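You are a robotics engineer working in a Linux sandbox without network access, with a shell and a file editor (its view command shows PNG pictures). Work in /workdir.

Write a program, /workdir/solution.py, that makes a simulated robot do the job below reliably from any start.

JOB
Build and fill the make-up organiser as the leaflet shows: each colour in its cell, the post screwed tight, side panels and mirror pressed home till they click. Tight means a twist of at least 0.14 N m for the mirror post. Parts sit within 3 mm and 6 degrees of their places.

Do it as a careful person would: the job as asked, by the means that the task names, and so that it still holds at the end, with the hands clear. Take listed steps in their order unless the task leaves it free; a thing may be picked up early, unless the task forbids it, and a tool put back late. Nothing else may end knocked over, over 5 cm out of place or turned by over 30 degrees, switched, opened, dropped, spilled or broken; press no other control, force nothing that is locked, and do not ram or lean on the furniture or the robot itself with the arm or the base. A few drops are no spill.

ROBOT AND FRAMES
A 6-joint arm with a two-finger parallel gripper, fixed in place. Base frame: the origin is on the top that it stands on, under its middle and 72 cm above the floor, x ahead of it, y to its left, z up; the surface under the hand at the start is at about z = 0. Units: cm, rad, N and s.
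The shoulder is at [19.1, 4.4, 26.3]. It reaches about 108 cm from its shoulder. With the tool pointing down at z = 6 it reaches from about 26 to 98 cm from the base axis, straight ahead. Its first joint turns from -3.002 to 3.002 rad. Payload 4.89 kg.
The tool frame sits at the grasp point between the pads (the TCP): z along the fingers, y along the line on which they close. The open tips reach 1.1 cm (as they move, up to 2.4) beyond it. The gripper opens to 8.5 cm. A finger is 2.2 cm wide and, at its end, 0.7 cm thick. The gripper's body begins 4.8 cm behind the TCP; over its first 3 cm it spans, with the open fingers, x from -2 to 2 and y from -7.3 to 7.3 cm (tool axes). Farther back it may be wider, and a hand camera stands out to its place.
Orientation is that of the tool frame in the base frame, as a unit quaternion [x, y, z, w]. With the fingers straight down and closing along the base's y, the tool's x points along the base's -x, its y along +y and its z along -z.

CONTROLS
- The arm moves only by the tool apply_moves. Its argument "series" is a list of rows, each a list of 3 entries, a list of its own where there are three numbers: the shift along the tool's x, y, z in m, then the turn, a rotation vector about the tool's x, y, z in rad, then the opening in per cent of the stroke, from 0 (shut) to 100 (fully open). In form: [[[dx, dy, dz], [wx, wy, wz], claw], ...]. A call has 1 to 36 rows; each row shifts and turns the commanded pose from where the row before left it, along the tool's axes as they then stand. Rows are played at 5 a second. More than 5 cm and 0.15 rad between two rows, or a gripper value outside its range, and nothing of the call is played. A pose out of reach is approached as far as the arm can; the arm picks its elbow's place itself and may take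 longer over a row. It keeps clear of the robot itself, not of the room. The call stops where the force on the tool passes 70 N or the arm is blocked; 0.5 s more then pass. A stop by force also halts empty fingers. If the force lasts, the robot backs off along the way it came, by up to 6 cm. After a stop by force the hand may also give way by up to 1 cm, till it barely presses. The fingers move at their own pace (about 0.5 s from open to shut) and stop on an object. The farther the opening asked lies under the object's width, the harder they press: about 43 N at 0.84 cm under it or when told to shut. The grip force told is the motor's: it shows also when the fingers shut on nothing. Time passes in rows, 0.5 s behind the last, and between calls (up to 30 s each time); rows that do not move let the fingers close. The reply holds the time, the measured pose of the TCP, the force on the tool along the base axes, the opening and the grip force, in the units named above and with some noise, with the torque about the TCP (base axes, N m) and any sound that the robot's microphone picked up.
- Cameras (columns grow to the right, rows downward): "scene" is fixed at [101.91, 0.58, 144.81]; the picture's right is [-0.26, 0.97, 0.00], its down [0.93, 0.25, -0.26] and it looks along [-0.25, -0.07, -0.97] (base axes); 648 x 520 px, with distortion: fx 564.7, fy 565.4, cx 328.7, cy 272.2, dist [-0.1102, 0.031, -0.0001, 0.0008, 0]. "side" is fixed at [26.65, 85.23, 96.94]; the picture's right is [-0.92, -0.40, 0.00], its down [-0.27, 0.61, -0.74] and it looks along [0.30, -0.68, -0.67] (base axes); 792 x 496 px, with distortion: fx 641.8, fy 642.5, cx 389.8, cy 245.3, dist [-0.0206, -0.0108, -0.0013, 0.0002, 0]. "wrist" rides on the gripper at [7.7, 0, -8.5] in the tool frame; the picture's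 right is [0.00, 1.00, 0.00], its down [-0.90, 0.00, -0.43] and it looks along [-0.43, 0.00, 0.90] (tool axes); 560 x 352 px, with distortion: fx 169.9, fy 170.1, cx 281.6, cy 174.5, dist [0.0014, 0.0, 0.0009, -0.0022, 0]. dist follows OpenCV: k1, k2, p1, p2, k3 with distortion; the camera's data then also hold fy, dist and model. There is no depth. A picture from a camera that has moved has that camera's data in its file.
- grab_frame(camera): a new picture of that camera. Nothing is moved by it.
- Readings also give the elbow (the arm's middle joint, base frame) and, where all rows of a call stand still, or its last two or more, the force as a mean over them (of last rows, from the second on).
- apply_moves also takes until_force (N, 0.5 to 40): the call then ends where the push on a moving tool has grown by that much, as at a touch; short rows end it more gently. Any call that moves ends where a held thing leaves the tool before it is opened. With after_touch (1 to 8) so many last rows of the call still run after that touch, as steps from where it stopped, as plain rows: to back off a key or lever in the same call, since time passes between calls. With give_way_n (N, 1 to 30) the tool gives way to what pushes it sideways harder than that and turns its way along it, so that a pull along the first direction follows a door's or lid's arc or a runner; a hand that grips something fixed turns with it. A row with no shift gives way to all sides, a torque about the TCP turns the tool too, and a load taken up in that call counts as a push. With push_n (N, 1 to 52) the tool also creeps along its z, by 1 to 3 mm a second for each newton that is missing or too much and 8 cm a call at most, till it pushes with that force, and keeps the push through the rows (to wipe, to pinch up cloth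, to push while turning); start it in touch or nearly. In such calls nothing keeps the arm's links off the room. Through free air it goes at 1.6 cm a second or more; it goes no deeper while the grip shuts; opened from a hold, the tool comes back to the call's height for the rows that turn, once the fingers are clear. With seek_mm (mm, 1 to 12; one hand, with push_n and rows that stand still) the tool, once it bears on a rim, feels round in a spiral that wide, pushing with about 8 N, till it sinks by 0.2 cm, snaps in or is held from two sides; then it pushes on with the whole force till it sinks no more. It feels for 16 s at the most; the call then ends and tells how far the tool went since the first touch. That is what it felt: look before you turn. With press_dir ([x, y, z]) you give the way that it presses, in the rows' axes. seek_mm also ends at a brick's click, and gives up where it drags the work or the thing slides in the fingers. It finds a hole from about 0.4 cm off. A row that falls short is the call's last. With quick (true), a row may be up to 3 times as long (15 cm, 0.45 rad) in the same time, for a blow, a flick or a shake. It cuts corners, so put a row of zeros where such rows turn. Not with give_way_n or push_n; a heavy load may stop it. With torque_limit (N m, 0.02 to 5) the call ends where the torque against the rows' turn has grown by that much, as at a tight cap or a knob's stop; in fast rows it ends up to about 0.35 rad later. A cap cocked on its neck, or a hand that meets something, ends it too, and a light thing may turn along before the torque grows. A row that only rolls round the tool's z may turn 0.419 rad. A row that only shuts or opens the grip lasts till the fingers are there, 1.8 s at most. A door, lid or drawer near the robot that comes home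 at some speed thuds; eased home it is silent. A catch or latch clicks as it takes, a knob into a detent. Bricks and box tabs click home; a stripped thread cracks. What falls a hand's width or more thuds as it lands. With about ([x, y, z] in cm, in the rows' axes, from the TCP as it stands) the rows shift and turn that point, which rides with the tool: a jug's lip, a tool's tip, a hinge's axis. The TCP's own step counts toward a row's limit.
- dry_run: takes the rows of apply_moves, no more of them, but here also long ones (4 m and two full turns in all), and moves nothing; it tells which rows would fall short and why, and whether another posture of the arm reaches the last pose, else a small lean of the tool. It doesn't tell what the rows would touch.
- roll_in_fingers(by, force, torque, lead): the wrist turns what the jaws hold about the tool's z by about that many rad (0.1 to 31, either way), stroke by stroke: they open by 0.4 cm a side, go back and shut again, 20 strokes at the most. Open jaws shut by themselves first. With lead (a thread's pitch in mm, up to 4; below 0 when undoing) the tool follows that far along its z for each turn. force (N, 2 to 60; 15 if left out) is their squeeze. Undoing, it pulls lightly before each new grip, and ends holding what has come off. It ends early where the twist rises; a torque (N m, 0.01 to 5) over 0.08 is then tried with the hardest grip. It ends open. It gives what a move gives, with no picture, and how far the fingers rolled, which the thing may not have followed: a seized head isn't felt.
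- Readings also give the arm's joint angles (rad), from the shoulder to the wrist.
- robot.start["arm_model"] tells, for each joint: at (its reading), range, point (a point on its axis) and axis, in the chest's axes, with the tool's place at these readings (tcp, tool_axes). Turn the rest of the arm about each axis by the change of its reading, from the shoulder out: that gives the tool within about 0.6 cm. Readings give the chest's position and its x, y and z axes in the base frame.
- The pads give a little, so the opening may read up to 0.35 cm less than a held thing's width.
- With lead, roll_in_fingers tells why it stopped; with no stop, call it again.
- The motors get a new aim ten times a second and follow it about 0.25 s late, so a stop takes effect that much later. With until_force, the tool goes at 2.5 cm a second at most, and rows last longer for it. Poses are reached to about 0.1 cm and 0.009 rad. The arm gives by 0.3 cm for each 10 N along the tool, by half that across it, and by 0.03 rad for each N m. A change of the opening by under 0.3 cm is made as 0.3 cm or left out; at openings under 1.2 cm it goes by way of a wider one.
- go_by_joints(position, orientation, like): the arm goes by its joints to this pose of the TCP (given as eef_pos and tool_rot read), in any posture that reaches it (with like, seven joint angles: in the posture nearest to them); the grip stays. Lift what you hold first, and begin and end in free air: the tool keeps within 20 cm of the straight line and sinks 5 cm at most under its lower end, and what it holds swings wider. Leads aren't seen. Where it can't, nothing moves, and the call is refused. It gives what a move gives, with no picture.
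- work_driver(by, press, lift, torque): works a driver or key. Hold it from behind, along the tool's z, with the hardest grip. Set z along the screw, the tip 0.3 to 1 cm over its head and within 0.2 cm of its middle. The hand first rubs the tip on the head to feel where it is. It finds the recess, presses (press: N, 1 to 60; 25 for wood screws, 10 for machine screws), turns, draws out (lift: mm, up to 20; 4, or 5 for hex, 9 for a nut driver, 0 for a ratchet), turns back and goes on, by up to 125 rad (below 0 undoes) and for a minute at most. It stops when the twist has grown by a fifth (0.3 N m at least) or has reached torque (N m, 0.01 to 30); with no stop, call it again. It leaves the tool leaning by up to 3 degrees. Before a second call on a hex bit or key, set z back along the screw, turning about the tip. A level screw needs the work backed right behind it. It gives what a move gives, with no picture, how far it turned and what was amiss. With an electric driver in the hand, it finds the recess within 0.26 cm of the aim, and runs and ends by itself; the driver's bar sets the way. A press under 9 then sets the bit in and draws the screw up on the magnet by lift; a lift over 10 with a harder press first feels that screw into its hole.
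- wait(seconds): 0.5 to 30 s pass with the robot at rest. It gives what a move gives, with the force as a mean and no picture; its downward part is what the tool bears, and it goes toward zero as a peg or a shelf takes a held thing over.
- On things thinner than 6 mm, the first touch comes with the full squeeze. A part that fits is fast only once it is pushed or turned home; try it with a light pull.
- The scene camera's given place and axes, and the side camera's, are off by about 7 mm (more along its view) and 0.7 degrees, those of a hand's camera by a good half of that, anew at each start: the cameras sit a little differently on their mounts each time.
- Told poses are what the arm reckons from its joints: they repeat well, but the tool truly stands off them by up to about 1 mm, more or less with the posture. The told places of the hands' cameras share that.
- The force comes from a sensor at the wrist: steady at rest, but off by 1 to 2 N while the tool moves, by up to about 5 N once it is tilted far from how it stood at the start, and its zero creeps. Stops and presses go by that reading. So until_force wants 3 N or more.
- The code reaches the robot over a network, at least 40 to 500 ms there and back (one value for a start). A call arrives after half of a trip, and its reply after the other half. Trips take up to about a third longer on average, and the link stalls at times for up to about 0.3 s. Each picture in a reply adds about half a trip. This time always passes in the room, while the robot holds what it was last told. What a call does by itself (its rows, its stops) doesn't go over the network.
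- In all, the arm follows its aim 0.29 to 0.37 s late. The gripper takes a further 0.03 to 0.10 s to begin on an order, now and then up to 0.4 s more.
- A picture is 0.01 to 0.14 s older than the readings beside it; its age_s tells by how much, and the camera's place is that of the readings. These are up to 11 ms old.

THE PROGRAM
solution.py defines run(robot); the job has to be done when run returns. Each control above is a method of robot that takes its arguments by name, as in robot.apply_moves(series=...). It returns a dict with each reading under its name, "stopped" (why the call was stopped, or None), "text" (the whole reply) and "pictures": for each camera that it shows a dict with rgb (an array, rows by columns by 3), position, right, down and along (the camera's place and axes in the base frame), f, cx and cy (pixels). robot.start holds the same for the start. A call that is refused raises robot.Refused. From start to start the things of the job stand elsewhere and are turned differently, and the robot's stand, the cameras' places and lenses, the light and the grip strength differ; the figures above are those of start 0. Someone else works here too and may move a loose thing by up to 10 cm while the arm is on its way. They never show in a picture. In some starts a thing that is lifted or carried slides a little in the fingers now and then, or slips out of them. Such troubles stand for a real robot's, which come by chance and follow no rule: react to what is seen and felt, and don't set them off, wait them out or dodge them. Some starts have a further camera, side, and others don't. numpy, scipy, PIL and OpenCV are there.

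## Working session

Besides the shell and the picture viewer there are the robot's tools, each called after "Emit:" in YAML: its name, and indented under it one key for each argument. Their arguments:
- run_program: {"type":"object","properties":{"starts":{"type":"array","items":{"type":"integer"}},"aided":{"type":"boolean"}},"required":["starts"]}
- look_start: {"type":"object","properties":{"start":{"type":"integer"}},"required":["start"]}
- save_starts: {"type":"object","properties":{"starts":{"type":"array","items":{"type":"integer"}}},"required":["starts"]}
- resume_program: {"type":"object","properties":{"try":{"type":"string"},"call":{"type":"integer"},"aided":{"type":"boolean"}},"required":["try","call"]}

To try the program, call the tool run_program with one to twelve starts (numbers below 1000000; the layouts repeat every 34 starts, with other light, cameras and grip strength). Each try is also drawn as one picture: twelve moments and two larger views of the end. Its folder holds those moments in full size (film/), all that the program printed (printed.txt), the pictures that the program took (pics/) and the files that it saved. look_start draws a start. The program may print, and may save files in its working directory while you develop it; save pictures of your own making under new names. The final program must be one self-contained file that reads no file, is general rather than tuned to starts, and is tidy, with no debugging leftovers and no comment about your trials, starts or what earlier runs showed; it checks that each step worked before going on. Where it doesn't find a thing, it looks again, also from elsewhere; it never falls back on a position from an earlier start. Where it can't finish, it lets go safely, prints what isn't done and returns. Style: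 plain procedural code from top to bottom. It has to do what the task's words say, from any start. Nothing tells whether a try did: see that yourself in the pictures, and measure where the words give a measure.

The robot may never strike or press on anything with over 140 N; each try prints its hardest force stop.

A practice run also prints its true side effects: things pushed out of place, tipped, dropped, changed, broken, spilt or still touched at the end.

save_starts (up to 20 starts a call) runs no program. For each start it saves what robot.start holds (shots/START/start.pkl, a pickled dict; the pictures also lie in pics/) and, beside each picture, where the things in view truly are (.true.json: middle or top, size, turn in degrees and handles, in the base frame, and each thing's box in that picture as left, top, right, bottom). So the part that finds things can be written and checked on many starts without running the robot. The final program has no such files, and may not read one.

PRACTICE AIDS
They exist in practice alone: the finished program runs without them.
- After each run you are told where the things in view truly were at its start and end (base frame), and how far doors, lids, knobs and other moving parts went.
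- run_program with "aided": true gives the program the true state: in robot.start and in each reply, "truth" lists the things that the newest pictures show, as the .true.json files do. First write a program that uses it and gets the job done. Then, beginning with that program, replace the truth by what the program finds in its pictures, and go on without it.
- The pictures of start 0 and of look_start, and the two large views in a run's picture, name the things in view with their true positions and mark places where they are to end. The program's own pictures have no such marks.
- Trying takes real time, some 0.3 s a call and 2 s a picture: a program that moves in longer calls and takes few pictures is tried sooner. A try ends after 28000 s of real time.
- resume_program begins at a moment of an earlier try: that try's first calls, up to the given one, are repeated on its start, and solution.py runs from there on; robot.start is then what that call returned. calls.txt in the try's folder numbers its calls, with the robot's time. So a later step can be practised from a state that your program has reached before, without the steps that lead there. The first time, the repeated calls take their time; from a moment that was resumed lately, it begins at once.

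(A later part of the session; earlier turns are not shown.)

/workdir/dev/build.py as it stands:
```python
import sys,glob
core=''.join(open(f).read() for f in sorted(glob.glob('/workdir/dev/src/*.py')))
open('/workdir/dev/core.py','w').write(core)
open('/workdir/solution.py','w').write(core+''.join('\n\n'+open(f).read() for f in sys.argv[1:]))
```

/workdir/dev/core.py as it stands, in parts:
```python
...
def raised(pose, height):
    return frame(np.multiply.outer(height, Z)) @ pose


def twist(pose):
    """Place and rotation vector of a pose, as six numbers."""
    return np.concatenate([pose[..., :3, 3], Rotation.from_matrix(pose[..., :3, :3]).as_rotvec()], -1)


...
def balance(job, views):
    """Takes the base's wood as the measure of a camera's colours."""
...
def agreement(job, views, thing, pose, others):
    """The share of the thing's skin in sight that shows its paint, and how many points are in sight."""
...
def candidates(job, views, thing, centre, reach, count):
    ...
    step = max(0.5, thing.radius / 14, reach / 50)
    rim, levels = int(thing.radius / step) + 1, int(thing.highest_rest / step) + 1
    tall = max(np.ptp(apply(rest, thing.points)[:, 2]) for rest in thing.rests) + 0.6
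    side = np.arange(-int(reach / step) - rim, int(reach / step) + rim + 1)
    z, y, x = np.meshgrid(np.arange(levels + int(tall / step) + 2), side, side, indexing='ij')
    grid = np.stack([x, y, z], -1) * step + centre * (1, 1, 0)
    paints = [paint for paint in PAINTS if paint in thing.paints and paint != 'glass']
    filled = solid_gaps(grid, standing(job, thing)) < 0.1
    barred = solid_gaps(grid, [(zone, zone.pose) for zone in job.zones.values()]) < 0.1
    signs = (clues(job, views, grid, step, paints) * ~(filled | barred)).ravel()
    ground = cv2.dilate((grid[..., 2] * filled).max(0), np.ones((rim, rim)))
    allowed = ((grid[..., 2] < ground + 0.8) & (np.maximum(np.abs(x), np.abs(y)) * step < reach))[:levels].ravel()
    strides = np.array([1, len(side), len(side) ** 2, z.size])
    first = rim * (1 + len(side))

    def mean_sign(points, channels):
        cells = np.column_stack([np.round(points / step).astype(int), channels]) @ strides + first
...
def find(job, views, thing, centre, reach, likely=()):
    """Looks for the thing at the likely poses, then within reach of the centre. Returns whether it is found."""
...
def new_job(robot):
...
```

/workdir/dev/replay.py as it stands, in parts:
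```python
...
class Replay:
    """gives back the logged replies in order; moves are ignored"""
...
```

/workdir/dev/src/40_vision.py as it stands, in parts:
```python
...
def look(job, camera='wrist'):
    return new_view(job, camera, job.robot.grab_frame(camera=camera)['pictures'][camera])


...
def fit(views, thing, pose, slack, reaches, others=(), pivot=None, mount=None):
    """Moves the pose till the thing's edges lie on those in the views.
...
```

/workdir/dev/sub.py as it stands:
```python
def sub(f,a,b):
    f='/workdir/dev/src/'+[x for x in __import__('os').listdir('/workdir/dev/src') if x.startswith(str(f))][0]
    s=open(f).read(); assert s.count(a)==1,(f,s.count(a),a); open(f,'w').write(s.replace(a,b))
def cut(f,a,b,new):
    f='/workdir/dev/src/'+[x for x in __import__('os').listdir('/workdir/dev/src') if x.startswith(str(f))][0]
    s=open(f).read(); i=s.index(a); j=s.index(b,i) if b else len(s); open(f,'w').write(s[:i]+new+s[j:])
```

```bash
cd /workdir/dev; cat src/55_grips.py src/60_survey.py; cat replay.py dbg.py log.py surv1.py
```

```text
# ---------------------------------------------------------------------------------------------
# The steps of the leaflet, and the ways of holding each part

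CLOSING = dict(x=spin(QUARTER) @ DOWN, y=DOWN, z=frame(turn=QUARTER * X) @ DOWN)
UPRIGHT, ON_SIDE, ON_END = np.eye(4), frame(turn=-QUARTER * X), frame(turn=QUARTER * Y)


def grips(points, closing, width, depth, cost=0.0, final=True, pitches=range(24), corner=False, flips=(0, np.pi)):
    """Grips that close along an axis of the part and reach so deep past a point, pitched in steps of 15 degrees.

    Only a final grip will do for fitting the part. A corner grip holds the point at a corner of the pads.
    """
    return [Record(width=width, cost=cost, final=final,
                   pose=frame(point) @ CLOSING[closing] @ frame(turn=pitch * np.pi / 12 * Y) @ spin(flip)
                   @ frame((side, 0, depth - tip_length(width))))
            for point in points for pitch in pitches for flip in flips for side in ((-1, 1) if corner else (0,))]


def round_grips(height, width, depth, cost=0.0, **more):
    return grips([height * Z], 'y', width, depth, cost, flips=(0,), **more)


def new_part(name, shapes, turns, home, entry, holds, board, seats=(), way=-Z, fastening=None, stages=(UPRIGHT,)):
    """A part that goes home along way, entering for so many cm. stages are the rests that it can be turned up by."""
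    rests = [frame(turn=k * np.pi / 6 * X) for k in (range(7) if turns > 1 else range(-5, 7))]
    rests += [] if turns > 2 else [ON_END, inv(ON_END)][:3 - turns]
    return new_thing(name, shapes, turns, rests, 7.0, home=home, entry=entry, grips=holds, board=board, seats=seats,
                     way=way, fastening=fastening, stages=stages, done=False)


def leaflet_steps(left, right):
    """The parts in the order in which the leaflet has them fitted."""
    parts = [new_part('long divider', LONG_SHAPES, 2, frame(TRAY), 2.2,
                      grips([(0, 0, 2.2)], 'y', 0.4, 0.8) + grips([(3.8, 0, 2.2)], 'y', 0.4, 0.8, 0.3)
                      + grips([(0, 0, 1.5), (3.8, 0, 1.5)], 'z', 3, 0.1, final=False, corner=True),
                      left, [LONG_SEAT], stages=(UPRIGHT, ON_END))]
    for x, seat, name in zip((-1.9, 1.9), SHORT_SEATS, ('left', 'right')):
        parts.append(new_part(f'{name} short divider', SHORT_SHAPES, 2, frame(TRAY + x * X, QUARTER * Z), 3,
                              grips([(1.9, 0, 2.2)], 'y', 0.4, 0.8) + grips([(1.9, 0, 2.6)], 'y', 0.4, 0.5, 0.4)
                              + grips([(1.2, 0, 1.5), (2.6, 0, 1.5)], 'z', 3, 0.1, final=False, corner=True),
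                              left, [seat], stages=(UPRIGHT, ON_END)))
    for x, seat, name in zip((-3.2, 3.2), SIDE_SEATS, ('left', 'right')):
        parts.append(new_part(f'{name} side panel', SIDE_SHAPES, 2, frame(STAND + (x, 0, -0.8), QUARTER * Z), 0.8,
                              grips([(0, 0, 4.4)], 'y', 0.6, 1)
                              + grips([(0, 0, 2.4), (0, 0, 3.6)], 'x', 5.8, 0.15, final=False, corner=True),
                              right, [seat], fastening='click'))
    parts.append(new_part('top panel', TOP_SHAPES, 2, frame(STAND + (ROOF - FLOOR) * Z), 1,
                          grips([(0, 0, 0.4)], 'y', 5.8, 0.25) + grips([(2, 0, 0.4)], 'y', 5.8, 0.25, 0.3)
                          + grips([(0, 0, 0.4), (2.5, 0, 0.4)], 'y', 5.8, 0.2, 0.3, corner=True),
                          right, stages=(UPRIGHT, ON_END)))
    parts.append(new_part('drawer', DRAWER_SHAPES, 1, frame(STAND), 5.9,
                          grips([(0, -1.7, 2.2)], 'x', 5.6, 0.9)
                          + grips([(0, 0, 2.2), (0, 1.5, 2.2)], 'x', 5.6, 0.7, final=False)
                          + grips([(-1.9, 0, 2.2), (1.9, 0, 2.2)], 'y', 5.6, 0.6, final=False),
                          right, way=Y, fastening='slide', stages=(UPRIGHT, ON_SIDE)))
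    for y, row in zip((1.9, -1.9), ROWS):
        for x, colour in zip((-3.8, 0, 3.8), row):
            parts.append(new_part(f'{colour} bottle', bottle_shapes(colour), 24, frame(TRAY + (x, y, 0)), 3,
                                  round_grips(6, 1.5, 1.1) + round_grips(4.9, 1.5, 0.6, 0.3)
                                  + round_grips(1.9, 3.06, 0.7, 0.3, final=False),
                                  left, stages=(UPRIGHT, ON_SIDE)))
    parts.append(new_part('brush cup', CUP_SHAPES, 24, frame(RING), 0.6,
                          round_grips(5.8, 4.8, 1.2) + round_grips(3.6, 4.8, 0.9, 0.2),
                          right, stages=(UPRIGHT, ON_SIDE)))
    parts.append(new_part('ring dish', DISH_SHAPES, 24, frame(STAND + (ROOF + 0.8 - FLOOR) * Z), 0.6,
                          round_grips(1.4, 4, 0.6) + round_grips(1.4, 4, 0.3, 0.3), right, stages=(UPRIGHT, ON_SIDE)))
    parts.append(new_part('mirror post', POST_SHAPES, 24, frame(STUD), 1.15,
                          round_grips(8.6, 2.4, 0.9, pitches=[0]) + round_grips(8.6, 2.4, 0.5, final=False)
                          + round_grips(5.5, 1.15, 0.4, final=False), right, fastening='screw'))
    parts.append(new_part('mirror', MIRROR_SHAPES, 1, frame(STUD + 9.5 * Z), 1.2,
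                          grips([(0, 0, 9.2)], 'y', 1, 1) + grips([(0, 0, 0.8)], 'x', 1.6, 0.5, 0.3),
                          right, fastening='click'))
    return parts


def new_job(robot):
    wood = np.array([0.19, -0.38, 5.1]), 0.1        # any pale wood, till the base has been seen
    job = Record(robot=robot, arm=arm_model(robot.start), held=None, opening=STROKE, clicked=False, zones={},
                 mounts=dict(wrist=np.eye(4), scene=np.eye(4)), balances=dict(wrist=wood, scene=wood))
    left, right = new_thing('left', LEFT_BOARD_SHAPES, side=-1), new_thing('right', RIGHT_BOARD_SHAPES, side=1)
    job.parts = leaflet_steps(left, right)
    job.things = {thing.name: thing for thing in [new_thing('base', BASE_SHAPES), left, right] + job.parts}
    add_zone(job, 'stand', np.eye(4), box((-2.5, 0, 1.5), (31, 36.4, 3), 'white'))
    read(job, robot.start)
    job.aim = job.tool
    return job


# ---------------------------------------------------------------------------------------------
# Finding the kit

def find_base(job):
    """Finds the base in the fixed camera's picture, swinging the arm aside if it is in the way."""
    base, axis = job.things['base'], frame(job.arm.points[0])
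    start = raised(job.aim, max(0, 36 - job.aim[2, 3]))
    for swing in (0, 0.6, -0.6, 1.2):
        if swing:
            move(job, raised(job.aim, start[2, 3] - job.aim[2, 3]))
            travel(job, axis @ spin(swing * np.sign(-job.arm.at[0])) @ inv(axis) @ start)
        view = look(job, 'scene')
        if find(job, [view], base, 30 * X, 75) and base.merit > SURE:
            balance(job, [view])
            return view
    raise Setback('the base is nowhere to be seen')


def add_zone(job, name, pose, *shapes):
    job.zones[name] = new_thing(name, shapes)
    job.zones[name].pose = pose


def calibrate(job):
    """Finds how both cameras sit on their mounts, from views of the base from all sides."""
    base = job.things['base']
    for _ in range(3):
        overview = find_base(job)
        add_zone(job, 'leaflet', base.pose, box((0, 27.4, 13.2), (48, 3, 33), 'white', -0.53 * X),
                 box((0, 38, 9), (48, 20, 18), 'white'))
        add_zone(job, 'unseen', base.pose, box((0, 0, 3.5), (130, 50, 7), 'wood'),
                 *[box((x, 0, 6), (48, 50, 12), 'wood') for x in (-41, 41)])
        views = []
        for turn, pitch in ((0, 0), (1, 0.5), (2, 0), (-1, -0.5)):
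            travel(job, vantage(job, place_of(base.pose, (-3, 0, FLOOR)), 19, heading_of(base.pose) + turn * QUARTER, pitch))
            views.append(look(job))
        balance(job, views)
        find(job, views, base, base.pose[:3, 3], 5)
        base.pose, share = fit(views, base, raised(base.pose, -base.pose[2, 3]), [1, 1, 0.002, 0.001, 0.001, 0.1],
                               (1, 0.7, 0.4, 0.3, 0.15, 0.15), mount=job.mounts['wrist'])
        if share > 0.5:
            balance(job, views)
            fit([overview], base, base.pose, np.full(6, 1e-5), (3, 2, 1.2, 0.7, 0.4, 0.4), mount=job.mounts['scene'])
            return views
        job.mounts['wrist'][:] = np.eye(4)
    raise Setback('the base does not show clearly')


def survey(job):
    """Finds the boards to either side of the base, and the parts on and around them."""
    base, views = job.things['base'], {}
    calibrate(job)
    for side in ('right', 'left'):
        views[side] = []
        for x, y in ((23, -13), (37, -4)):
            spot = place_of(base.pose, (x * job.things[side].side, y, BOARD))
            travel(job, vantage(job, spot, 27, heading_of(base.pose) + QUARTER))
            views[side].append(look(job))
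        views['left' if side == 'right' else 'right', 'above'] = look(job, 'scene')
    job.surveyed = views
    del job.zones['unseen']
    for side in ('right', 'left'):
        board, seen = job.things[side], views[side] + [views[side, 'above']]
        beside = base.pose @ frame(30 * board.side * X)
        find(job, seen, board, beside[:3, 3], 15)
        for part in sorted(job.parts, key=lambda part: not len(part.seats)):
            if part.board is board:
                seats = [] if board.pose is None else [board.pose @ seat for seat in part.seats]
                find(job, seen, part, beside[:3, 3], 26, seats)
from dbg import *
import core
class Replay:
    """gives back the logged replies in order; moves are ignored"""
    def __init__(s,run,n):
        s.start,s.log=pickle.load(open(glob.glob('/workdir/runs/%03d_start%d'%(run,n))[0]+'/log.pkl','rb')); s.i=0
    def grab_frame(s,camera):
        while s.log[s.i][0]!='grab_frame':
            read(s.job,s.log[s.i][2]); s.job.aim=s.job.tool; s.i+=1
        assert s.log[s.i][1]['camera']==camera
        s.i+=1; return s.log[s.i-1][2]
def surveyed(run,n):
    r=Replay(run,n); job=new_job(r); r.job=job
    old=core.travel,core.vantage; core.travel=lambda *a:0; core.vantage=lambda *a:0
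    survey(job); core.travel,core.vantage=old; return job
NAMES={'long divider':'long divider','short divider':'short divider','side panel':'side panel','top panel':'top panel','drawer':'little drawer','bottle':'nail varnish bottle','brush cup':'brush cup','ring dish':'ring dish'}
def report(job,n):
    tr=truth(n%34); out=[]
    for t in job.things.values():
        nm=[v for k,v in NAMES.items() if t.name.endswith(k)]; e=''
        if t.pose is None: e='LOST'
        elif nm:
            c=[x for x in tr if x['name']==nm[0]]
            if c:
                x=min(c,key=lambda x:norm(x['centre']-place_of(t.pose,t.middle))); d=norm(x['centre']-place_of(t.pose,t.middle)); dt=np.degrees(np.arccos(np.clip(t.pose[2,2],-1,1)))-x['tilt']
                if d>.35 or abs(dt)>5: e='!%.1f/%.0f'%(d,dt)
        elif t.name in('left','right','mirror'):
            a=heading_of(inv(job.things['base'].pose)@t.pose)
            if abs(a)>.15 or t.pose[2,2]<.99: e='!yaw%.1f'%a
        out.append('%s %d%s'%(''.join(w[:3] for w in t.name.replace(' bottle','').split()[:2]),100*t.merit,e))
    print(n,' '.join(out))
if __name__=='__main__':
    ims=[]
    for a in sys.argv[1:]:
        run,n=map(int,a.split(':')); t=time.time(); job=surveyed(run,n); print(round(time.time()-t),end='s '); report(job,n)
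        if len(ims)<8: ims+=[draw(v,standing(job),1.6,others=standing(job),block=False)[:400] for k in('left','right') for v in job.surveyed[k]]
    save('/tmp/a.png',grid(ims,2))
import sys,pickle,time; sys.path[:0]=['/workdir','/workdir/dev']
from core import *
import camlib
from camlib import save,grid,start,truth
np.set_printoptions(suppress=True,linewidth=200,precision=3)
def draw(v,items,s=2,gain=1.2,crop=None,block=True,others=[]):
    im=np.clip(v.soft*gain,0,255).astype(np.uint8)
    if block:
        m=(v.blocked[:im.shape[0],:im.shape[1]]<500).astype(np.uint8); e=m-cv2.erode(m,np.ones((3,3),np.uint8)); im[e>0]=(255,0,255)
    im=cv2.resize(im,None,fx=s,fy=s,interpolation=cv2.INTER_CUBIC)
    for t,p in items:
        for q in (seen_edges(v,t,p,others)[1]+.5)*s-.5: cv2.circle(im,(int(round(q[0])),int(round(q[1]))),1 if s>2 else 0,(0,255,255),-1)
    if crop:
        t,p=items[0]; c=(project(v,place_of(p,t.middle))*s).astype(int)
        im=cv2.copyMakeBorder(im,crop,crop,crop,crop,0); c=np.clip(c,0,[im.shape[1]-2*crop,im.shape[0]-2*crop]); im=im[c[1]+crop//2:c[1]+crop//2+crop,c[0]+crop//2:c[0]+crop//2+crop]
    return im
import glob
def load(run,s=None):
    d=glob.glob('/workdir/runs/%03d_start%s'%(run,'*' if s is None else s))[0]
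    st,log=pickle.load(open(d+'/log.pkl','rb'))
    job=Record(arm=arm_model(st),mounts=dict(wrist=np.eye(4),scene=np.eye(4)),things={},held=None,clicked=False,zones={}); read(job,st); V={}
    for i,(n,kw,r) in enumerate(log,1):
        if 'eef_pos' in r: read(job,r)
        elif n=='grab_frame': V[i]=new_view(job,kw['camera'],r['pictures'][kw['camera']])
    return job,V,log
def zoomv(v,x0,y0,w,h,s,gain=1.2): return cv2.resize(np.clip(v.soft[y0:y0+h,x0:x0+w]*gain,0,255).astype(np.uint8),None,fx=s,fy=s,interpolation=cv2.INTER_CUBIC)
def label(im,t): im=im.copy(); cv2.putText(im,str(t),(4,16),0,.55,(255,255,255),1); return im
import pickle as _pickle, time as _time


class _Logged:
    def __init__(self, robot):
        self._robot, self.start, self.Refused, self.log = robot, robot.start, robot.Refused, []

    def __getattr__(self, name):
        def call(**kw):
            r = getattr(self._robot, name)(**kw)
            self.log.append((name, kw, {k: v for k, v in r.items() if k != 'truth'}))
            return r
        return call

    def save(self):
        _pickle.dump((self.start, self.log), open('log.pkl', 'wb'))
def run(robot):
    robot = _Logged(robot)
    job = new_job(robot)
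    np.set_printoptions(suppress=True, linewidth=200, precision=2)
    try:
        survey(job)
        B = job.things['base'].pose
        print(twist(B), twist(job.mounts['wrist']) * 10, ' '.join('%s %.2f' % (t.name.replace(' bottle', '').replace('divider', 'd').replace('panel', 'p'), t.merit) for t in job.things.values()))
    finally:
        robot.save()
```

```bash
cd /workdir/dev; cat > d1.py <<'E'
from replay import *
for n in (22,33,12,0):
    r=Replay(10,n); job=new_job(r); r.job=job
    base=job.things['base']
    v=look(job,'scene'); t=time.time()
    ok=find(job,[v],base,30*X,75); print(n,'scene',round(base.merit,3),round(time.time()-t,1), fit([v],base,base.pose,np.full(6,1e-4),[0])[1], agreement(job,[v],base,base.pose,[]))
    balance(job,[v])
    vs=[look(job) for _ in range(4)]
    balance(job,vs)
    find(job,vs,base,base.pose[:3,3],5); print('  wrist',round(base.merit,3))
    base.pose, share = fit(vs, base, raised(base.pose, -base.pose[2, 3]), [1, 1, 0.002, 0.001, 0.001, 0.1],(1, 0.7, 0.4, 0.3, 0.15, 0.15), mount=job.mounts['wrist'])
    print('  share',share,twist(job.mounts['wrist']))
E
python build.py log.py surv1.py; python d1.py
```

```text
22 scene 0.694 0.6 0.7572116665088954 (np.float64(0.9168602908101565), np.float64(1606.0))
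  wrist 0.231
  share 0.8294237995636599 [ 0.252 -0.09  -0.573 -0.004 -0.001  0.   ]
33 scene 0.588 0.6 0.6374239933990938 (np.float64(0.9220024259354711), np.float64(1641.0))
  wrist 0.31
  share 0.8351981605847548 [ 0.176  0.343  0.076  0.002 -0.     0.004]
12 scene 0.606 0.6 0.7268190562683223 (np.float64(0.8337339482025344), np.float64(1622.0))
  wrist 0.325
  share 0.7874946525012971 [-0.175 -0.189 -0.036 -0.001  0.004  0.003]
0 scene 0.648 0.5 0.7050157391071542 (np.float64(0.9188697083480626), np.float64(1634.0))Traceback (most recent call last):
  File "/workdir/dev/d1.py", line 8, in <module>
    vs=[look(job) for _ in range(4)]
        ~~~~^^^^^
  File "/workdir/dev/core.py", line 433, in look
    return new_view(job, camera, job.robot.grab_frame(camera=camera)['pictures'][camera])
                                 ~~~~~~~~~~~~~~~~~~~~^^^^^^^^^^^^^^^
  File "/workdir/dev/replay.py", line 8, in grab_frame
    while s.log[s.i][0]!='grab_frame':
          ~~~~~^^^^^
IndexError: list index out of range
```

```bash
cd /workdir/dev; python - <<'E'
from replay import *
r=Replay(10,22); print([(n,kw.get('camera')) for n,kw,_ in r.log if n=='grab_frame'])
E
python replay.py 10:22 2>&1 | tail -20
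```

```text
[('grab_frame', 'scene'), ('grab_frame', 'wrist'), ('grab_frame', 'wrist'), ('grab_frame', 'wrist'), ('grab_frame', 'wrist'), ('grab_frame', 'wrist'), ('grab_frame', 'wrist'), ('grab_frame', 'scene'), ('grab_frame', 'wrist'), ('grab_frame', 'wrist'), ('grab_frame', 'scene')]
  File "/workdir/dev/replay.py", line 35, in <module>
    run,n=map(int,a.split(':')); t=time.time(); job=surveyed(run,n); print(round(time.time()-t),end='s '); report(job,n)
                                                    ~~~~~~~~^^^^^^^
  File "/workdir/dev/replay.py", line 15, in surveyed
    survey(job); core.travel,core.vantage=old; return job
    ~~~~~~^^^^^
  File "/workdir/dev/core.py", line 971, in survey
    calibrate(job)
    ~~~~~~~~~^^^^^
  File "/workdir/dev/core.py", line 947, in calibrate
    overview = find_base(job)
  File "/workdir/dev/core.py", line 931, in find_base
    view = look(job, 'scene')
  File "/workdir/dev/core.py", line 433, in look
    return new_view(job, camera, job.robot.grab_frame(camera=camera)['pictures'][camera])
                                 ~~~~~~~~~~~~~~~~~~~~^^^^^^^^^^^^^^^
  File "/workdir/dev/replay.py", line 10, in grab_frame
    assert s.log[s.i][1]['camera']==camera
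           ^^^^^^^^^^^^^^^^^^^^^^^^^^^^^^^
AssertionError
```

```bash
cd /workdir/dev; python - <<'E'
from sub import *
sub('45',"[(zone, zone.pose) for zone in job.zones.values()]) < 0.1","[(zone, zone.pose) for zone in job.zones.values() if zone.name != 'unseen']) < 0.1")
E
python build.py log.py surv1.py; (python replay.py 10:22 10:33 10:12)
```

```text
42s 22 bas 23 lef 31!yaw-3.1 rig 34 londiv 48!0.5/160 lefsho 14LOST rigsho 14LOST lefsid 41 rigsid 58 toppan 60 dra 42 red 26 pin 33 ora 23 blu 26!3.3/-56 tea 53 yel 9LOST brucup 77 rindis 59 mirpos 59 mir 45
38s 33 bas 31 lef 22 rig 28 londiv 31!20.5/14 lefsho 31 rigsho 16LOST lefsid 37 rigsid 31 toppan 37!0.5/-1 dra 35 red 37 pin 36 ora 23!2.9/3 blu 37 tea 35 yel 28!0.4/2 brucup 45 rindis 34 mirpos 44 mir 33
41s 12 bas 32 lef 30 rig 32 londiv 29!38.6/0 lefsho 21!0.2/5 rigsho 16LOST lefsid 48 rigsid 47 toppan 37!0.2/9 dra 33 red 48 pin 28 ora 34 blu 47 tea 55 yel 47 brucup 73 rindis 54 mirpos 53 mir 40
```

View /tmp/a.png

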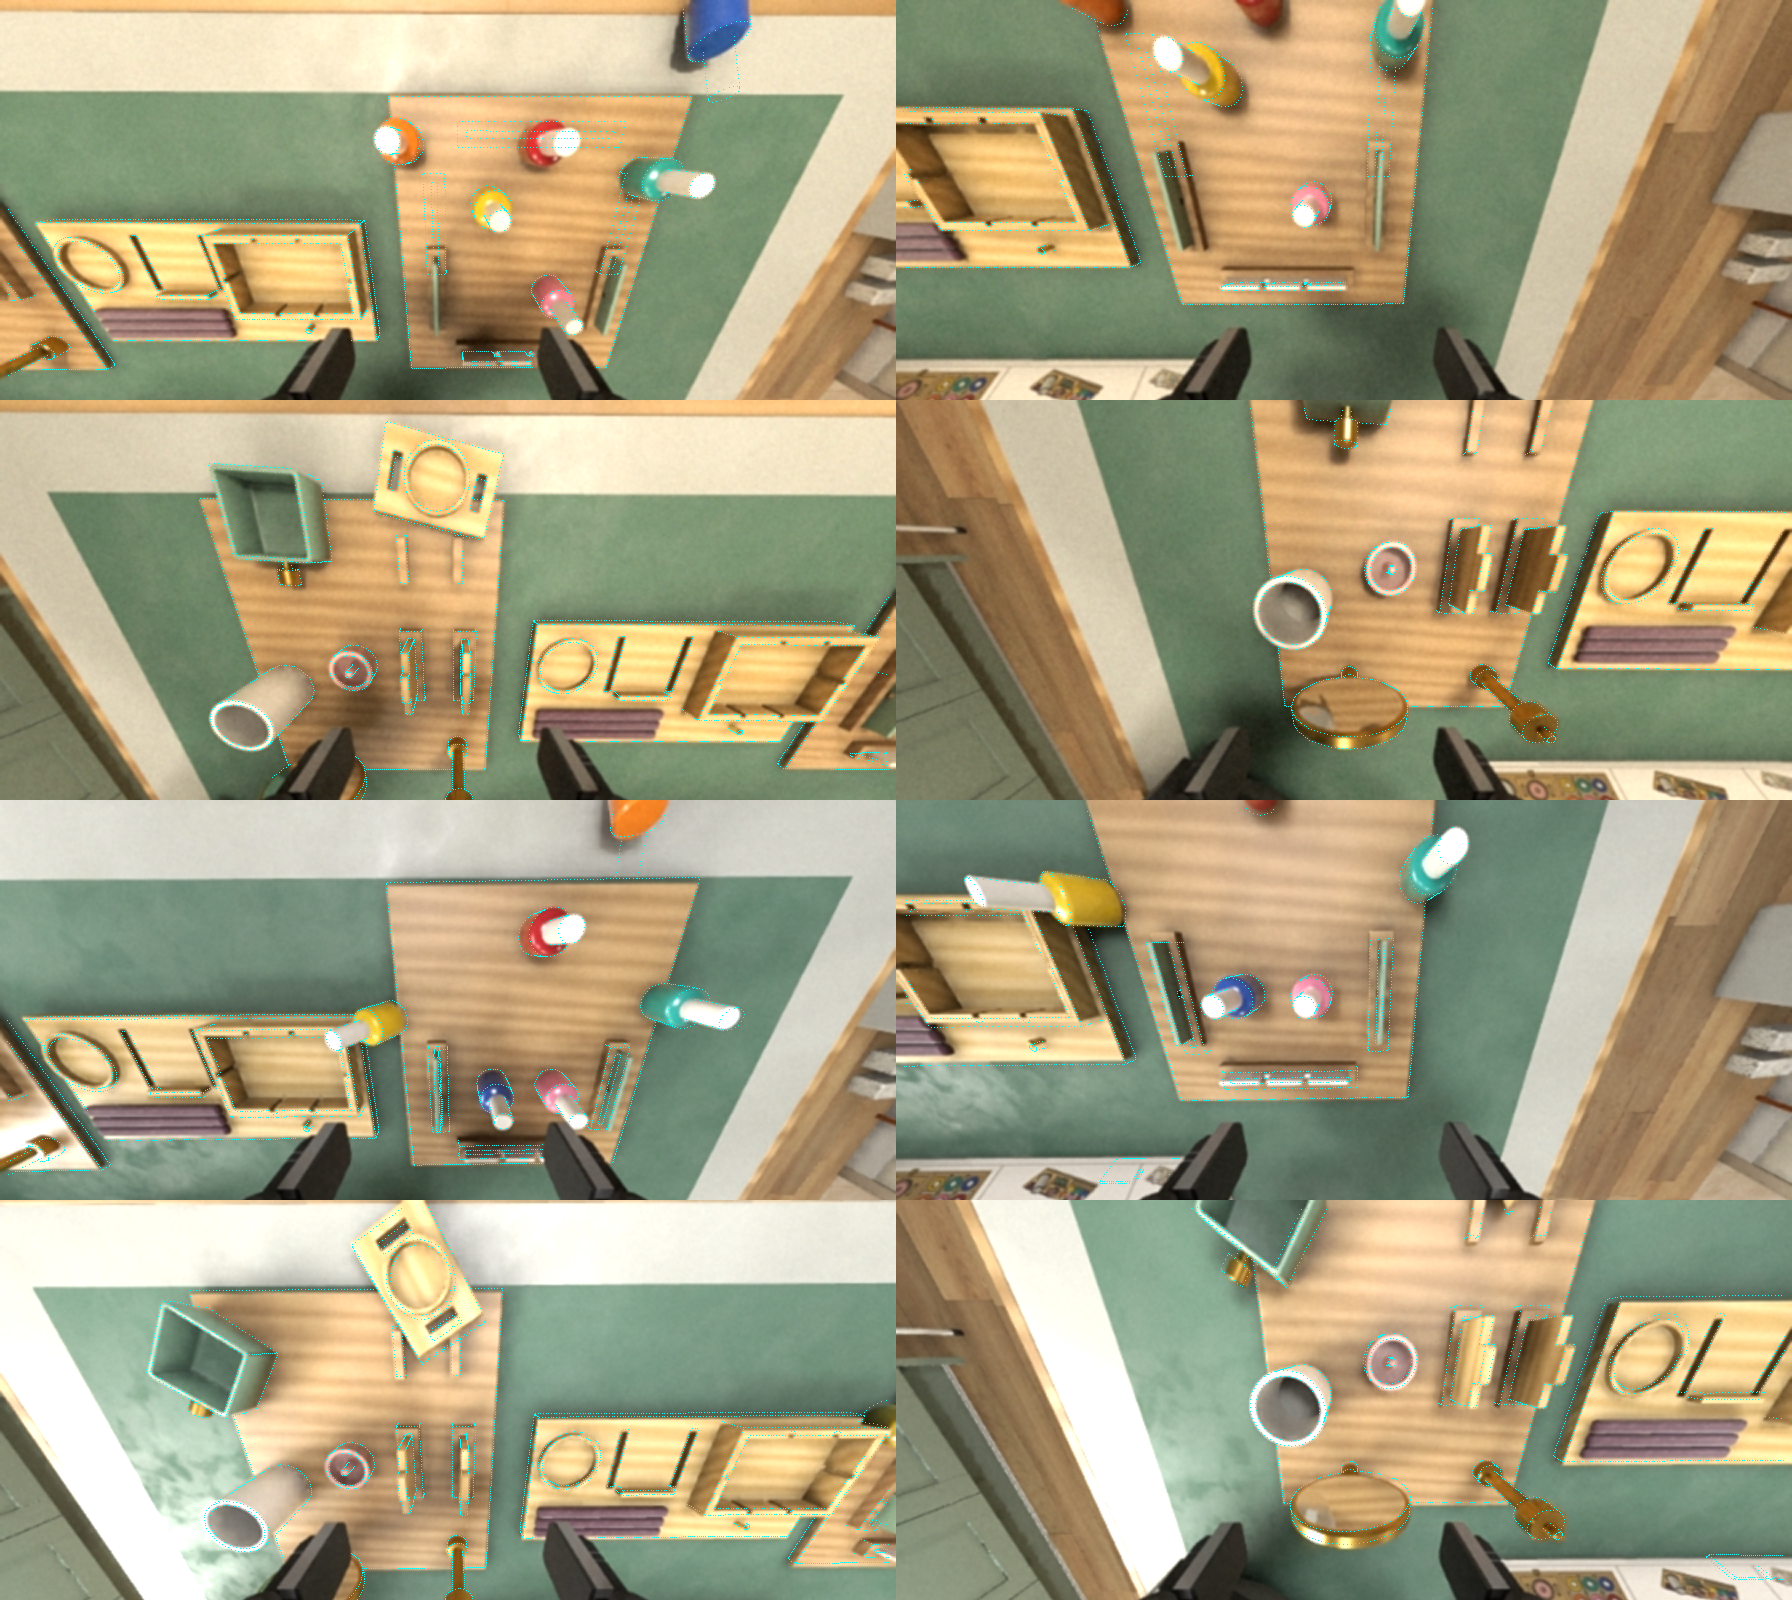

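```bash
cd /workdir/dev; cat mech2.py | head -120; cat ../runs/009_start9/printed.txt | cut -c1-260 | tail -50; cat sub.py fake.py
```

```text
np.set_printoptions(suppress=True, linewidth=200, precision=3)
DOWN = frame(turn=np.pi * Y)
def yaw(x, y, z, a): return frame((x, y, z), np.radians(a) * Z)
def grip(point, width, depth, angle=0, pitch=0):
    return frame(point) @ spin(angle) @ DOWN @ frame(turn=pitch * Y) @ frame((depth - tip_length(width)) * Z)
def best(job, poses, width, solids):
    poses = np.array(poses); g = np.minimum(room(job, poses, hand_balls(width), solids), room(job, raised(poses, 6), hand_balls(width), solids))
    j, ok = solve_joints(job.arm, poses)
    k = (np.minimum(g, .6) - .02 * np.abs(j[:, 5])).argmax(); print('   gap', round(g[k], 2), 'j6', round(j[k, 5], 2)); return k
def tell(job, tag, goal=None):
    r = job.reply
    print('  ', tag, len(job.robot.log), 'miss', twist(inv(goal) @ job.tool) if goal is not None else '', 'F', r['contact_force'], 'T', r['wrist_torque'], 'w', r['grip_width'], r['finger_force'], r['stopped'], [l for l in r['text'].split('\n') if not l.startswith(('time', 'eef', 'tool_rot', 'contact', 'wrist_t', 'grip_w', 'finger_f', 'joint', 'elbow', 'chest'))], {k: v for k, v in r.items() if k not in ('text', 'time', 'eef_pos', 'tool_rot', 'contact_force', 'wrist_torque', 'grip_width', 'finger_force', 'joint angles', 'elbow', 'chest position', 'chest axes', 'pictures', 'stopped', 'truth')})
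FLAT = [1, 1, .05, .003, .003, .1]
def pick(job, part, g, width, turns):
    print('==', part.name)
    k = best(job, [part.pose @ spin(a) @ g for a in turns], width + 1.4, standing(job)); part.pose = part.pose @ spin(turns[k])
    job.opening = min(8.5, width + 2.5)
    views = []
    for side in (-5, 0):
        travel(job, raised(part.pose @ g @ frame(side * Y), 7 if side else 6)); views.append(look(job))
    old = part.pose
    part.pose, share = fit(views, part, part.pose, FLAT if len(turns) < 3 else FLAT[:5] + [1e-4], [4, 3, 2, 2], standing(job, part))
    print('   fit', twist(inv(old) @ part.pose), round(share, 2))
    goal = part.pose @ g
    set_fingers(job, min(8.5, width + 1.4))
    move(job, raised(goal, 2.5)); move(job, goal, .5, until_force=6); tell(job, 'down', goal)
    set_fingers(job, max(0, width - 1)); follow(job, [job.aim]); tell(job, 'shut', goal)
    m = twist(inv(job.tool) @ goal) * (1, 0, 1, 0, 1, 0)
    job.hold = frame(m[:3], m[3:]) @ inv(g); job.held = part
    move(job, raised(goal, 2), .5); tell(job, 'lift', goal); move(job, raised(goal, 6), 2)
    inhand(job, look(job))
def inhand(job, v):
    p, share = fit([v], job.held, v.tool @ job.hold, [.3, .1, .3, .02, .05, .02], [3, 2, 2], pivot=v.tool)
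    print('   inhand', twist(inv(v.tool) @ p @ inv(job.hold)), round(share, 2))
def lookbase(job):
    v = look(job); base = job.things['base']; old = base.pose
    base.pose, share = fit([v], base, base.pose, [1, 1, .1, .001, .001, .1], [3, 2, 2], standing(job, base) + ([(job.held, job.tool @ job.hold)] if job.held else []))
    print('   base', twist(inv(old) @ base.pose), round(share, 2)); return v
def put(job, part, home, entry, width, turns, press=0, release=True):
    base = job.things['base']
    k = best(job, [base.pose @ home @ spin(a) @ inv(job.hold) for a in turns], width + .8, standing(job)); home = home @ spin(turns[k])
    travel(job, raised(base.pose @ home @ inv(job.hold), entry + 2)); inhand(job, lookbase(job))
    goal = base.pose @ home @ inv(job.hold)
    settle(job, raised(goal, entry + .3), job.hold[:3, 3]); tell(job, 'over', goal)
    move(job, raised(goal, -.3), .2, until_force=4); tell(job, 'in', goal)
    if job.tool[2, 3] - goal[2, 3] > entry - .15:
        follow(job, [job.aim] * 5, push_n=8, seek_mm=2); tell(job, 'seek', goal)
    if press:
        follow(job, [job.aim] * 3, push_n=press); tell(job, 'press', goal)
        follow(job, [job.aim] * 3); tell(job, 'rest', goal)
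    if release: let_go(job, part, width, goal, base.pose @ home)
def let_go(job, part, width, goal, pose):
    set_fingers(job, width + .8); tell(job, 'open', goal); job.held = None; part.pose = pose
    move(job, raised(job.aim, 7), 1.5); set_fingers(job, 8.5)
    v = lookbase(job); p, share = fit([v], part, part.pose, [1, 1, 1, .1, .1, .1], [3, 2, 2], standing(job, part))
    print('   check', twist(inv(part.pose) @ p), round(share, 2))

def main(robot):
    job = Record(robot=robot, arm=arm_model(robot.start), mounts=dict(wrist=np.eye(4), scene=np.eye(4)), things={}, held=None, opening=8.5)
    read(job, robot.start); job.aim = job.tool
    B = yaw(60.1, -13.4, 0, 135)
    for name, shapes, pose in [('base', BASE_SHAPES, B), ('long', LONG_SHAPES, yaw(75.036, -40.675, .87, 133.3)), ('short1', SHORT_SHAPES, yaw(86.346, -41.696, .87, -136.7)), ('short2', SHORT_SHAPES, yaw(74.653, -29.351, .87, -136.7)),
            ('side1', SIDE_SHAPES, yaw(46.627, 3.543, .87, 45)), ('side2', SIDE_SHAPES, yaw(43.08, 7.07, .87, 45)), ('top', TOP_SHAPES, yaw(52.3, 13.3, 1.67, 114)), ('drawer', DRAWER_SHAPES, yaw(40.3, 23.5, .87, -70) @ frame((0, .9, 0))),
            ('cup', CUP_SHAPES, yaw(32.2, 14.5, .87, 0)), ('dish', DISH_SHAPES, yaw(39.059, 11.119, .87, 0)), ('post', POST_SHAPES, yaw(39.209, -3.152, .87, 0)), ('mirror', MIRROR_SHAPES, B @ yaw(35.5, 7.5, .87, 0))] + [
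            (c, bottle_shapes(c), yaw(x, y, .87, 0)) for c, x, y in [('blue', 78.4, -33.3), ('pink', 82.6, -37.7), ('yellow', 82.8, -25.5), ('orange', 85.5, -19.9), ('red', 90.3, -26.2), ('teal', 97.3, -33.8)]]:
        job.things[name] = new_thing(name, shapes); job.things[name].pose = pose
    T = job.things; base = T['base']
    views = []
    for a, x, z, p in ((0, -6, 8, 0), (QUARTER, -6, 9, -.5), (np.pi, -6, 8, 0), (np.pi, 2, 10, .5), (-QUARTER, -5, 9, -.5)):
        tool = B @ frame((x, -2, z)) @ spin(a + .3) @ DOWN @ frame(turn=p * Y) @ frame(-3 * X)
        if room(job, tool[None], hand_balls(8.5), standing(job))[0] > .5: travel(job, tool); views.append(look(job))
    base.pose, share = fit(views, base, B, [1, 1, .003, .001, .001, .1], [8, 6, 4, 3, 2, 2], mount=job.mounts['wrist'])
    print(len(views), twist(base.pose), share, twist(job.mounts['wrist']))
    two = [0, np.pi]
    def trials(part, home, entry, width, offs):
        k = best(job, [base.pose @ home @ spin(a) @ inv(job.hold) for a in two], width + .8, standing(job)); home = home @ spin(two[k])
        travel(job, raised(base.pose @ home @ inv(job.hold), entry + 2)); inhand(job, lookbase(job))
        for n, (dx, dy) in enumerate(offs):
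            if job.width < .1: print('dropped'); return
            print('-- offset', dx, dy)
            true = base.pose @ home @ inv(job.hold); goal = base.pose @ home @ frame((dx, dy, 0)) @ inv(job.hold)
            move(job, raised(goal, entry + .3), 1)
            move(job, raised(goal, -.3), .25, until_force=4); tell(job, 'in', true)
            for _ in range(2):
                if job.tool[2, 3] - goal[2, 3] > .3:
                    t = job.reply['time']; follow(job, [job.aim] * 2, push_n=10, seek_mm=4); tell(job, 'seek %.1f' % (job.reply['time'] - t), true); job.aim = job.tool
            if n < len(offs) - 1:
                move(job, raised(job.aim, goal[2, 3] + entry + 1.5 - job.aim[2, 3]), .7); inhand(job, lookbase(job))
        let_go(job, part, width, goal, base.pose @ home)
    pick(job, T['long'], grip((0, 0, 2.2), .4, .8), .4, two)
    trials(T['long'], frame(TRAY), 2.2, .4, [(0, 0), (.12, 0), (-.12, 0), (0, .12), (0, -.12), (.25, -.2), (0, 0)])
    pick(job, T['short2'], grip((1.9, 0, 2.2), .4, .8), .4, two)
    trials(T['short2'], frame(TRAY - 1.9 * X, QUARTER * Z), 3, .4, [(0, 0), (.15, .15), (0, 0)])

def run(robot):
    robot = _Logged(robot)
    try: main(robot)
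    finally: robot.save()
-- offset 0 0.12
   in 37 miss [ 0.029  0.083  0.005 -0.004 -0.    -0.001] F [-0.9, 0.7, 1.0] T [-0.13, -0.09, 0.03] w 0.4 29.4 stopped in row 12: the force on the tool changed by as much as was asked; the commanded pose now lies on the row's line, as far along as the tool got
   base [ 0.008 -0.01  -0.002  0.    -0.     0.   ] 0.88
   inhand [-0.033 -0.017  0.102  0.006 -0.007  0.   ] 0.73
-- offset 0 -0.12
   in 41 miss [ 0.013 -0.035 -2.037  0.004 -0.003 -0.   ] F [-0.7, -0.3, -0.2] T [0.05, -0.1, 0.01] w 0.4 28.9 stopped in row 5: the force on the tool changed by as much as was asked; the commanded pose now lies on the row's line, as far along as the tool got 
   seek 19.3 42 miss [-0.058 -0.263  0.113  0.011  0.004  0.01 ] F [2.9, -1.1, 5.2] T [0.18, -0.1, -0.35] w 0.4 29.5 None ['mean force: [-0.51, 0.95, 6.91]', 'the tool went since the first touch: [-0.09, -0.22, -0.08]'] {'mean force': [-0.51, 0.95, 6.91], "joi
   base [ 0.001  0.139 -0.011  0.    -0.    -0.018] 0.54
   inhand [-0.063 -0.018  0.086  0.002 -0.003  0.   ] 0.82
-- offset 0.25 -0.2
   in 46 miss [-0.276 -0.244 -2.06   0.001 -0.005 -0.01 ] F [-0.6, -0.2, 1.4] T [0.02, -0.16, 0.02] w 0.4 28.9 stopped in row 3: the force on the tool changed by as much as was asked; the commanded pose now lies on the row's line, as far along as the tool got 
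   seek 14.6 47 miss [-0.576 -0.394 -1.47  -0.006 -0.045 -0.083] F [-1.1, 0.5, 1.7] T [0.05, -0.12, 0.02] w 0.4 29.7 stopped in row 2: it sank and bears again, or is held from two sides; the commanded pose is now the measured one ['mean force: [-1.04, -0.06, 7
   seek 13.7 48 miss [-0.099 -0.199 -0.87  -0.004 -0.098 -0.037] F [-1.0, -0.1, 0.8] T [-0.01, -0.09, 0.0] w 0.4 29.6 stopped in row 2: it sank and bears again, or is held from two sides; the commanded pose is now the measured one ['mean force: [-2.28, 1.28, 7
   base [-0.013 -0.08   0.024  0.     0.    -0.002] 0.61
   inhand [-0.106 -0.041  0.004  0.004 -0.012 -0.001] 0.7
-- offset 0 0
   in 52 miss [ 0.008  0.03  -1.306 -0.003 -0.003 -0.003] F [-0.7, 0.7, 1.3] T [-0.07, -0.06, 0.01] w 0.4 29.2 stopped in row 7: the force on the tool changed by as much as was asked; the commanded pose now lies on the row's line, as far along as the tool got 
   seek 17.3 53 miss [-0.014 -0.323 -0.706  0.007  0.006 -0.063] F [-0.6, -4.7, 5.4] T [0.05, 0.25, 0.21] w 0.4 29.1 None ['mean force: [-0.58, 0.39, 7.62]', 'the tool went since the first touch: [-0.24, -0.28, -0.55]'] {'mean force': [-0.58, 0.39, 7.62], "joi
   seek 12.9 54 miss [-0.491 -1.155 -0.756  0.001 -0.    -0.02 ] F [1.4, -2.8, 7.4] T [0.16, 0.01, -0.01] w 0.4 29.4 None ['mean force: [-0.59, 0.28, 7.82]', 'the tool went since the first touch: [-0.25, -0.92, 0.02]'] {'mean force': [-0.59, 0.28, 7.82], "join
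   open 55 miss [-0.47  -1.162 -0.746  0.001 -0.    -0.02 ] F [-0.7, -0.5, 0.3] T [0.07, -0.07, 0.0] w 1.2 0.1 None ['mean force: [-0.65, -0.58, 0.45]'] {'mean force': [-0.65, -0.58, 0.45], "joints allow a turn about the tool's z of": [2.793, -3.316]}
   base [ 0.002  0.173 -0.002  0.    -0.     0.002] 0.22
   check [-0.172 -0.036 -0.438  0.009  0.016  0.007] 0.13
== short2
   gap 0.39 j6 1.78
   fit [-0.015 -0.004 -0.011  0.     0.    -0.001] 0.66
   down 65 miss [-0.052 -0.144  0.299  0.001  0.003 -0.004] F [-1.1, 0.5, 4.2] T [-0.01, -0.03, 0.0] w 1.76 0.0 None [] {"joints allow a turn about the tool's z of": [1.222, -4.712]}
   shut 67 miss [-0.043 -0.081  0.279 -0.003  0.001 -0.004] F [-0.2, -2.1, 4.8] T [-0.11, -0.09, 0.01] w 0.4 28.9 None ['mean force: [-0.29, -2.14, 4.77]'] {'mean force': [-0.29, -2.14, 4.77], "joints allow a turn about the tool's z of": [1.222, -4.712]}
   lift 68 miss [-0.018 -0.166 -1.571  0.001  0.003 -0.004] F [-0.1, -0.5, -0.5] T [0.1, 0.02, -0.01] w 0.4 29.7 None [] {"joints allow a turn about the tool's z of": [1.222, -4.712]}
   inhand [-0.079  0.028  0.011 -0.012  0.012  0.005] 0.74
   gap 0.53 j6 1.83
   base [-0.068 -0.026 -0.013 -0.    -0.     0.014] 0.44
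   inhand [-0.091  0.019  0.077 -0.011  0.002  0.01 ] 0.73
-- offset 0 0
   in 74 miss [-0.04   0.253 -2.021 -0.019  0.002  0.008] F [-0.6, -0.3, 0.0] T [0.04, -0.08, -0.01] w 0.4 29.2 stopped in row 8: the force on the tool changed by as much as was asked; the commanded pose now lies on the row's line, as far along as the tool got
   seek 14.5 75 miss [ 0.061  1.074 -0.561 -0.012  0.    -0.007] F [-0.4, 0.0, 0.9] T [0.0, -0.05, 0.0] w 0.4 29.2 stopped in row 2: it sank and bears again, or is held from two sides; the commanded pose is now the measured one ['mean force: [-0.8, -0.41, 7.57
   seek 8.3 76 miss [ 0.187  1.597  1.369 -0.006 -0.004 -0.007] F [-1.0, -0.2, 1.6] T [0.03, -0.11, 0.02] w 0.4 29.6 stopped in row 2: it sank and bears again, or is held from two sides; the commanded pose is now the measured one ['mean force: [-0.93, -0.77, 6
   base [-0.088 -0.037 -0.008 -0.    -0.     0.005] 0.4
   inhand [-0.094  0.07   0.081 -0.     0.004 -0.003] 0.52
-- offset 0.15 0.15
   in 80 miss [-0.132  0.228 -1.1    0.001  0.001 -0.   ] F [0.4, 0.1, 1.8] T [-0.03, -0.01, -0.02] w 0.4 29.1 stopped in row 11: the force on the tool changed by as much as was asked; the commanded pose now lies on the row's line, as far along as the tool got
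   seek 9.7 81 miss [-0.267  0.928 -0.521  0.009  0.002  0.011] F [-0.7, -0.2, 1.0] T [0.07, -0.09, 0.01] w 0.4 29.7 stopped in row 2: it sank and bears again, or is held from two sides; the commanded pose is now the measured one ['mean force: [-0.37, -0.18, 8
   seek 9.1 82 miss [-0.355  1.481  1.369  0.004 -0.002 -0.006] F [-0.6, 0.5, 1.1] T [-0.05, -0.08, 0.0] w 0.4 29.7 stopped in row 2: it sank and bears again, or is held from two sides; the commanded pose is now the measured one ['mean force: [-0.85, -0.2, 6.8
   base [ 0.041 -0.011 -0.003  0.    -0.    -0.002] 0.42
   inhand [-0.105  0.045  0.101 -0.003 -0.009 -0.002] 0.54
-- offset 0 0
   in 86 miss [ 0.046  0.109 -2.647  0.003 -0.002  0.   ] F [-0.5, -0.3, 0.9] T [0.03, -0.1, 0.02] w 0.4 29.1 stopped in row 5: the force on the tool changed by as much as was asked; the commanded pose now lies on the row's line, as far along as the tool got [
   seek 10.9 87 miss [0.17  2.559 1.231 0.    0.09  0.07 ] F [0.3, -0.2, 0.9] T [0.01, -0.01, 0.01] w 0.4 29.4 stopped in row 2: it sank and bears again, or is held from two sides; the commanded pose is now the measured one ['mean force: [1.64, -2.45, 6.39]', 
   open 88 miss [0.163 2.566 1.221 0.    0.09  0.07 ] F [0.3, -0.1, 0.5] T [0.02, 0.04, 0.01] w 1.2 0.2 None ['mean force: [0.07, -0.19, 0.74]'] {'mean force': [0.07, -0.19, 0.74], "joints allow a turn about the tool's z of": [1.047, -4.887]}
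   base [ 0.034  0.017  0.036 -0.    -0.     0.   ] 0.36
   check [-0.078  0.341  0.166  0.119 -0.015  0.006] 0.59
def sub(f,a,b):
    f='/workdir/dev/src/'+[x for x in __import__('os').listdir('/workdir/dev/src') if x.startswith(str(f))][0]
    s=open(f).read(); assert s.count(a)==1,(f,s.count(a),a); open(f,'w').write(s.replace(a,b))
def cut(f,a,b,new):
    f='/workdir/dev/src/'+[x for x in __import__('os').listdir('/workdir/dev/src') if x.startswith(str(f))][0]
    s=open(f).read(); i=s.index(a); j=s.index(b,i) if b else len(s); open(f,'w').write(s[:i]+new+s[j:])
# a kinematic stand-in, to catch slips of the pen before a real try
import sys; sys.path[:0]=['/workdir']
import solution as S, numpy as np, camlib
from scipy.spatial.transform import Rotation
class Fake:
    Refused=ValueError
    def __init__(s,n):
        s.start=camlib.start(n); s.T=S.frame(s.start['eef_pos'],Rotation.from_quat(s.start['tool_rot']).as_rotvec()); s.w=8.5; s.arm=S.arm_model(s.start); s.rows=0
    def r(s):
        d=dict(s.start); q,ok=S.solve_joints(s.arm,s.T[None]); d.update({'eef_pos':s.T[:3,3],'tool_rot':Rotation.from_matrix(s.T[:3,:3]).as_quat(),'grip_width':s.w,'joint angles':np.insert(q[0],2,0),'text':'','stopped':None}); d.pop('arm_model'); return d
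    def apply_moves(s,series,**k):
        for a,b,c in series:
            assert np.linalg.norm(a)<=.05 and np.linalg.norm(b)<=.15 and 0<=c<=100,(a,b,c)
            s.T=s.T@S.frame(np.array(a)*100,b); s.w=c*.085; s.rows+=1
        print(len(series),S.twist(s.T).round(1)); return s.r()
    def grab_frame(s,camera):
        p=dict(s.start['pictures'][camera]); return {'pictures':{camera:p}}
    def roll_in_fingers(s,**k): return s.r()
if __name__=='__main__': S.run(Fake(int(sys.argv[1])))
```

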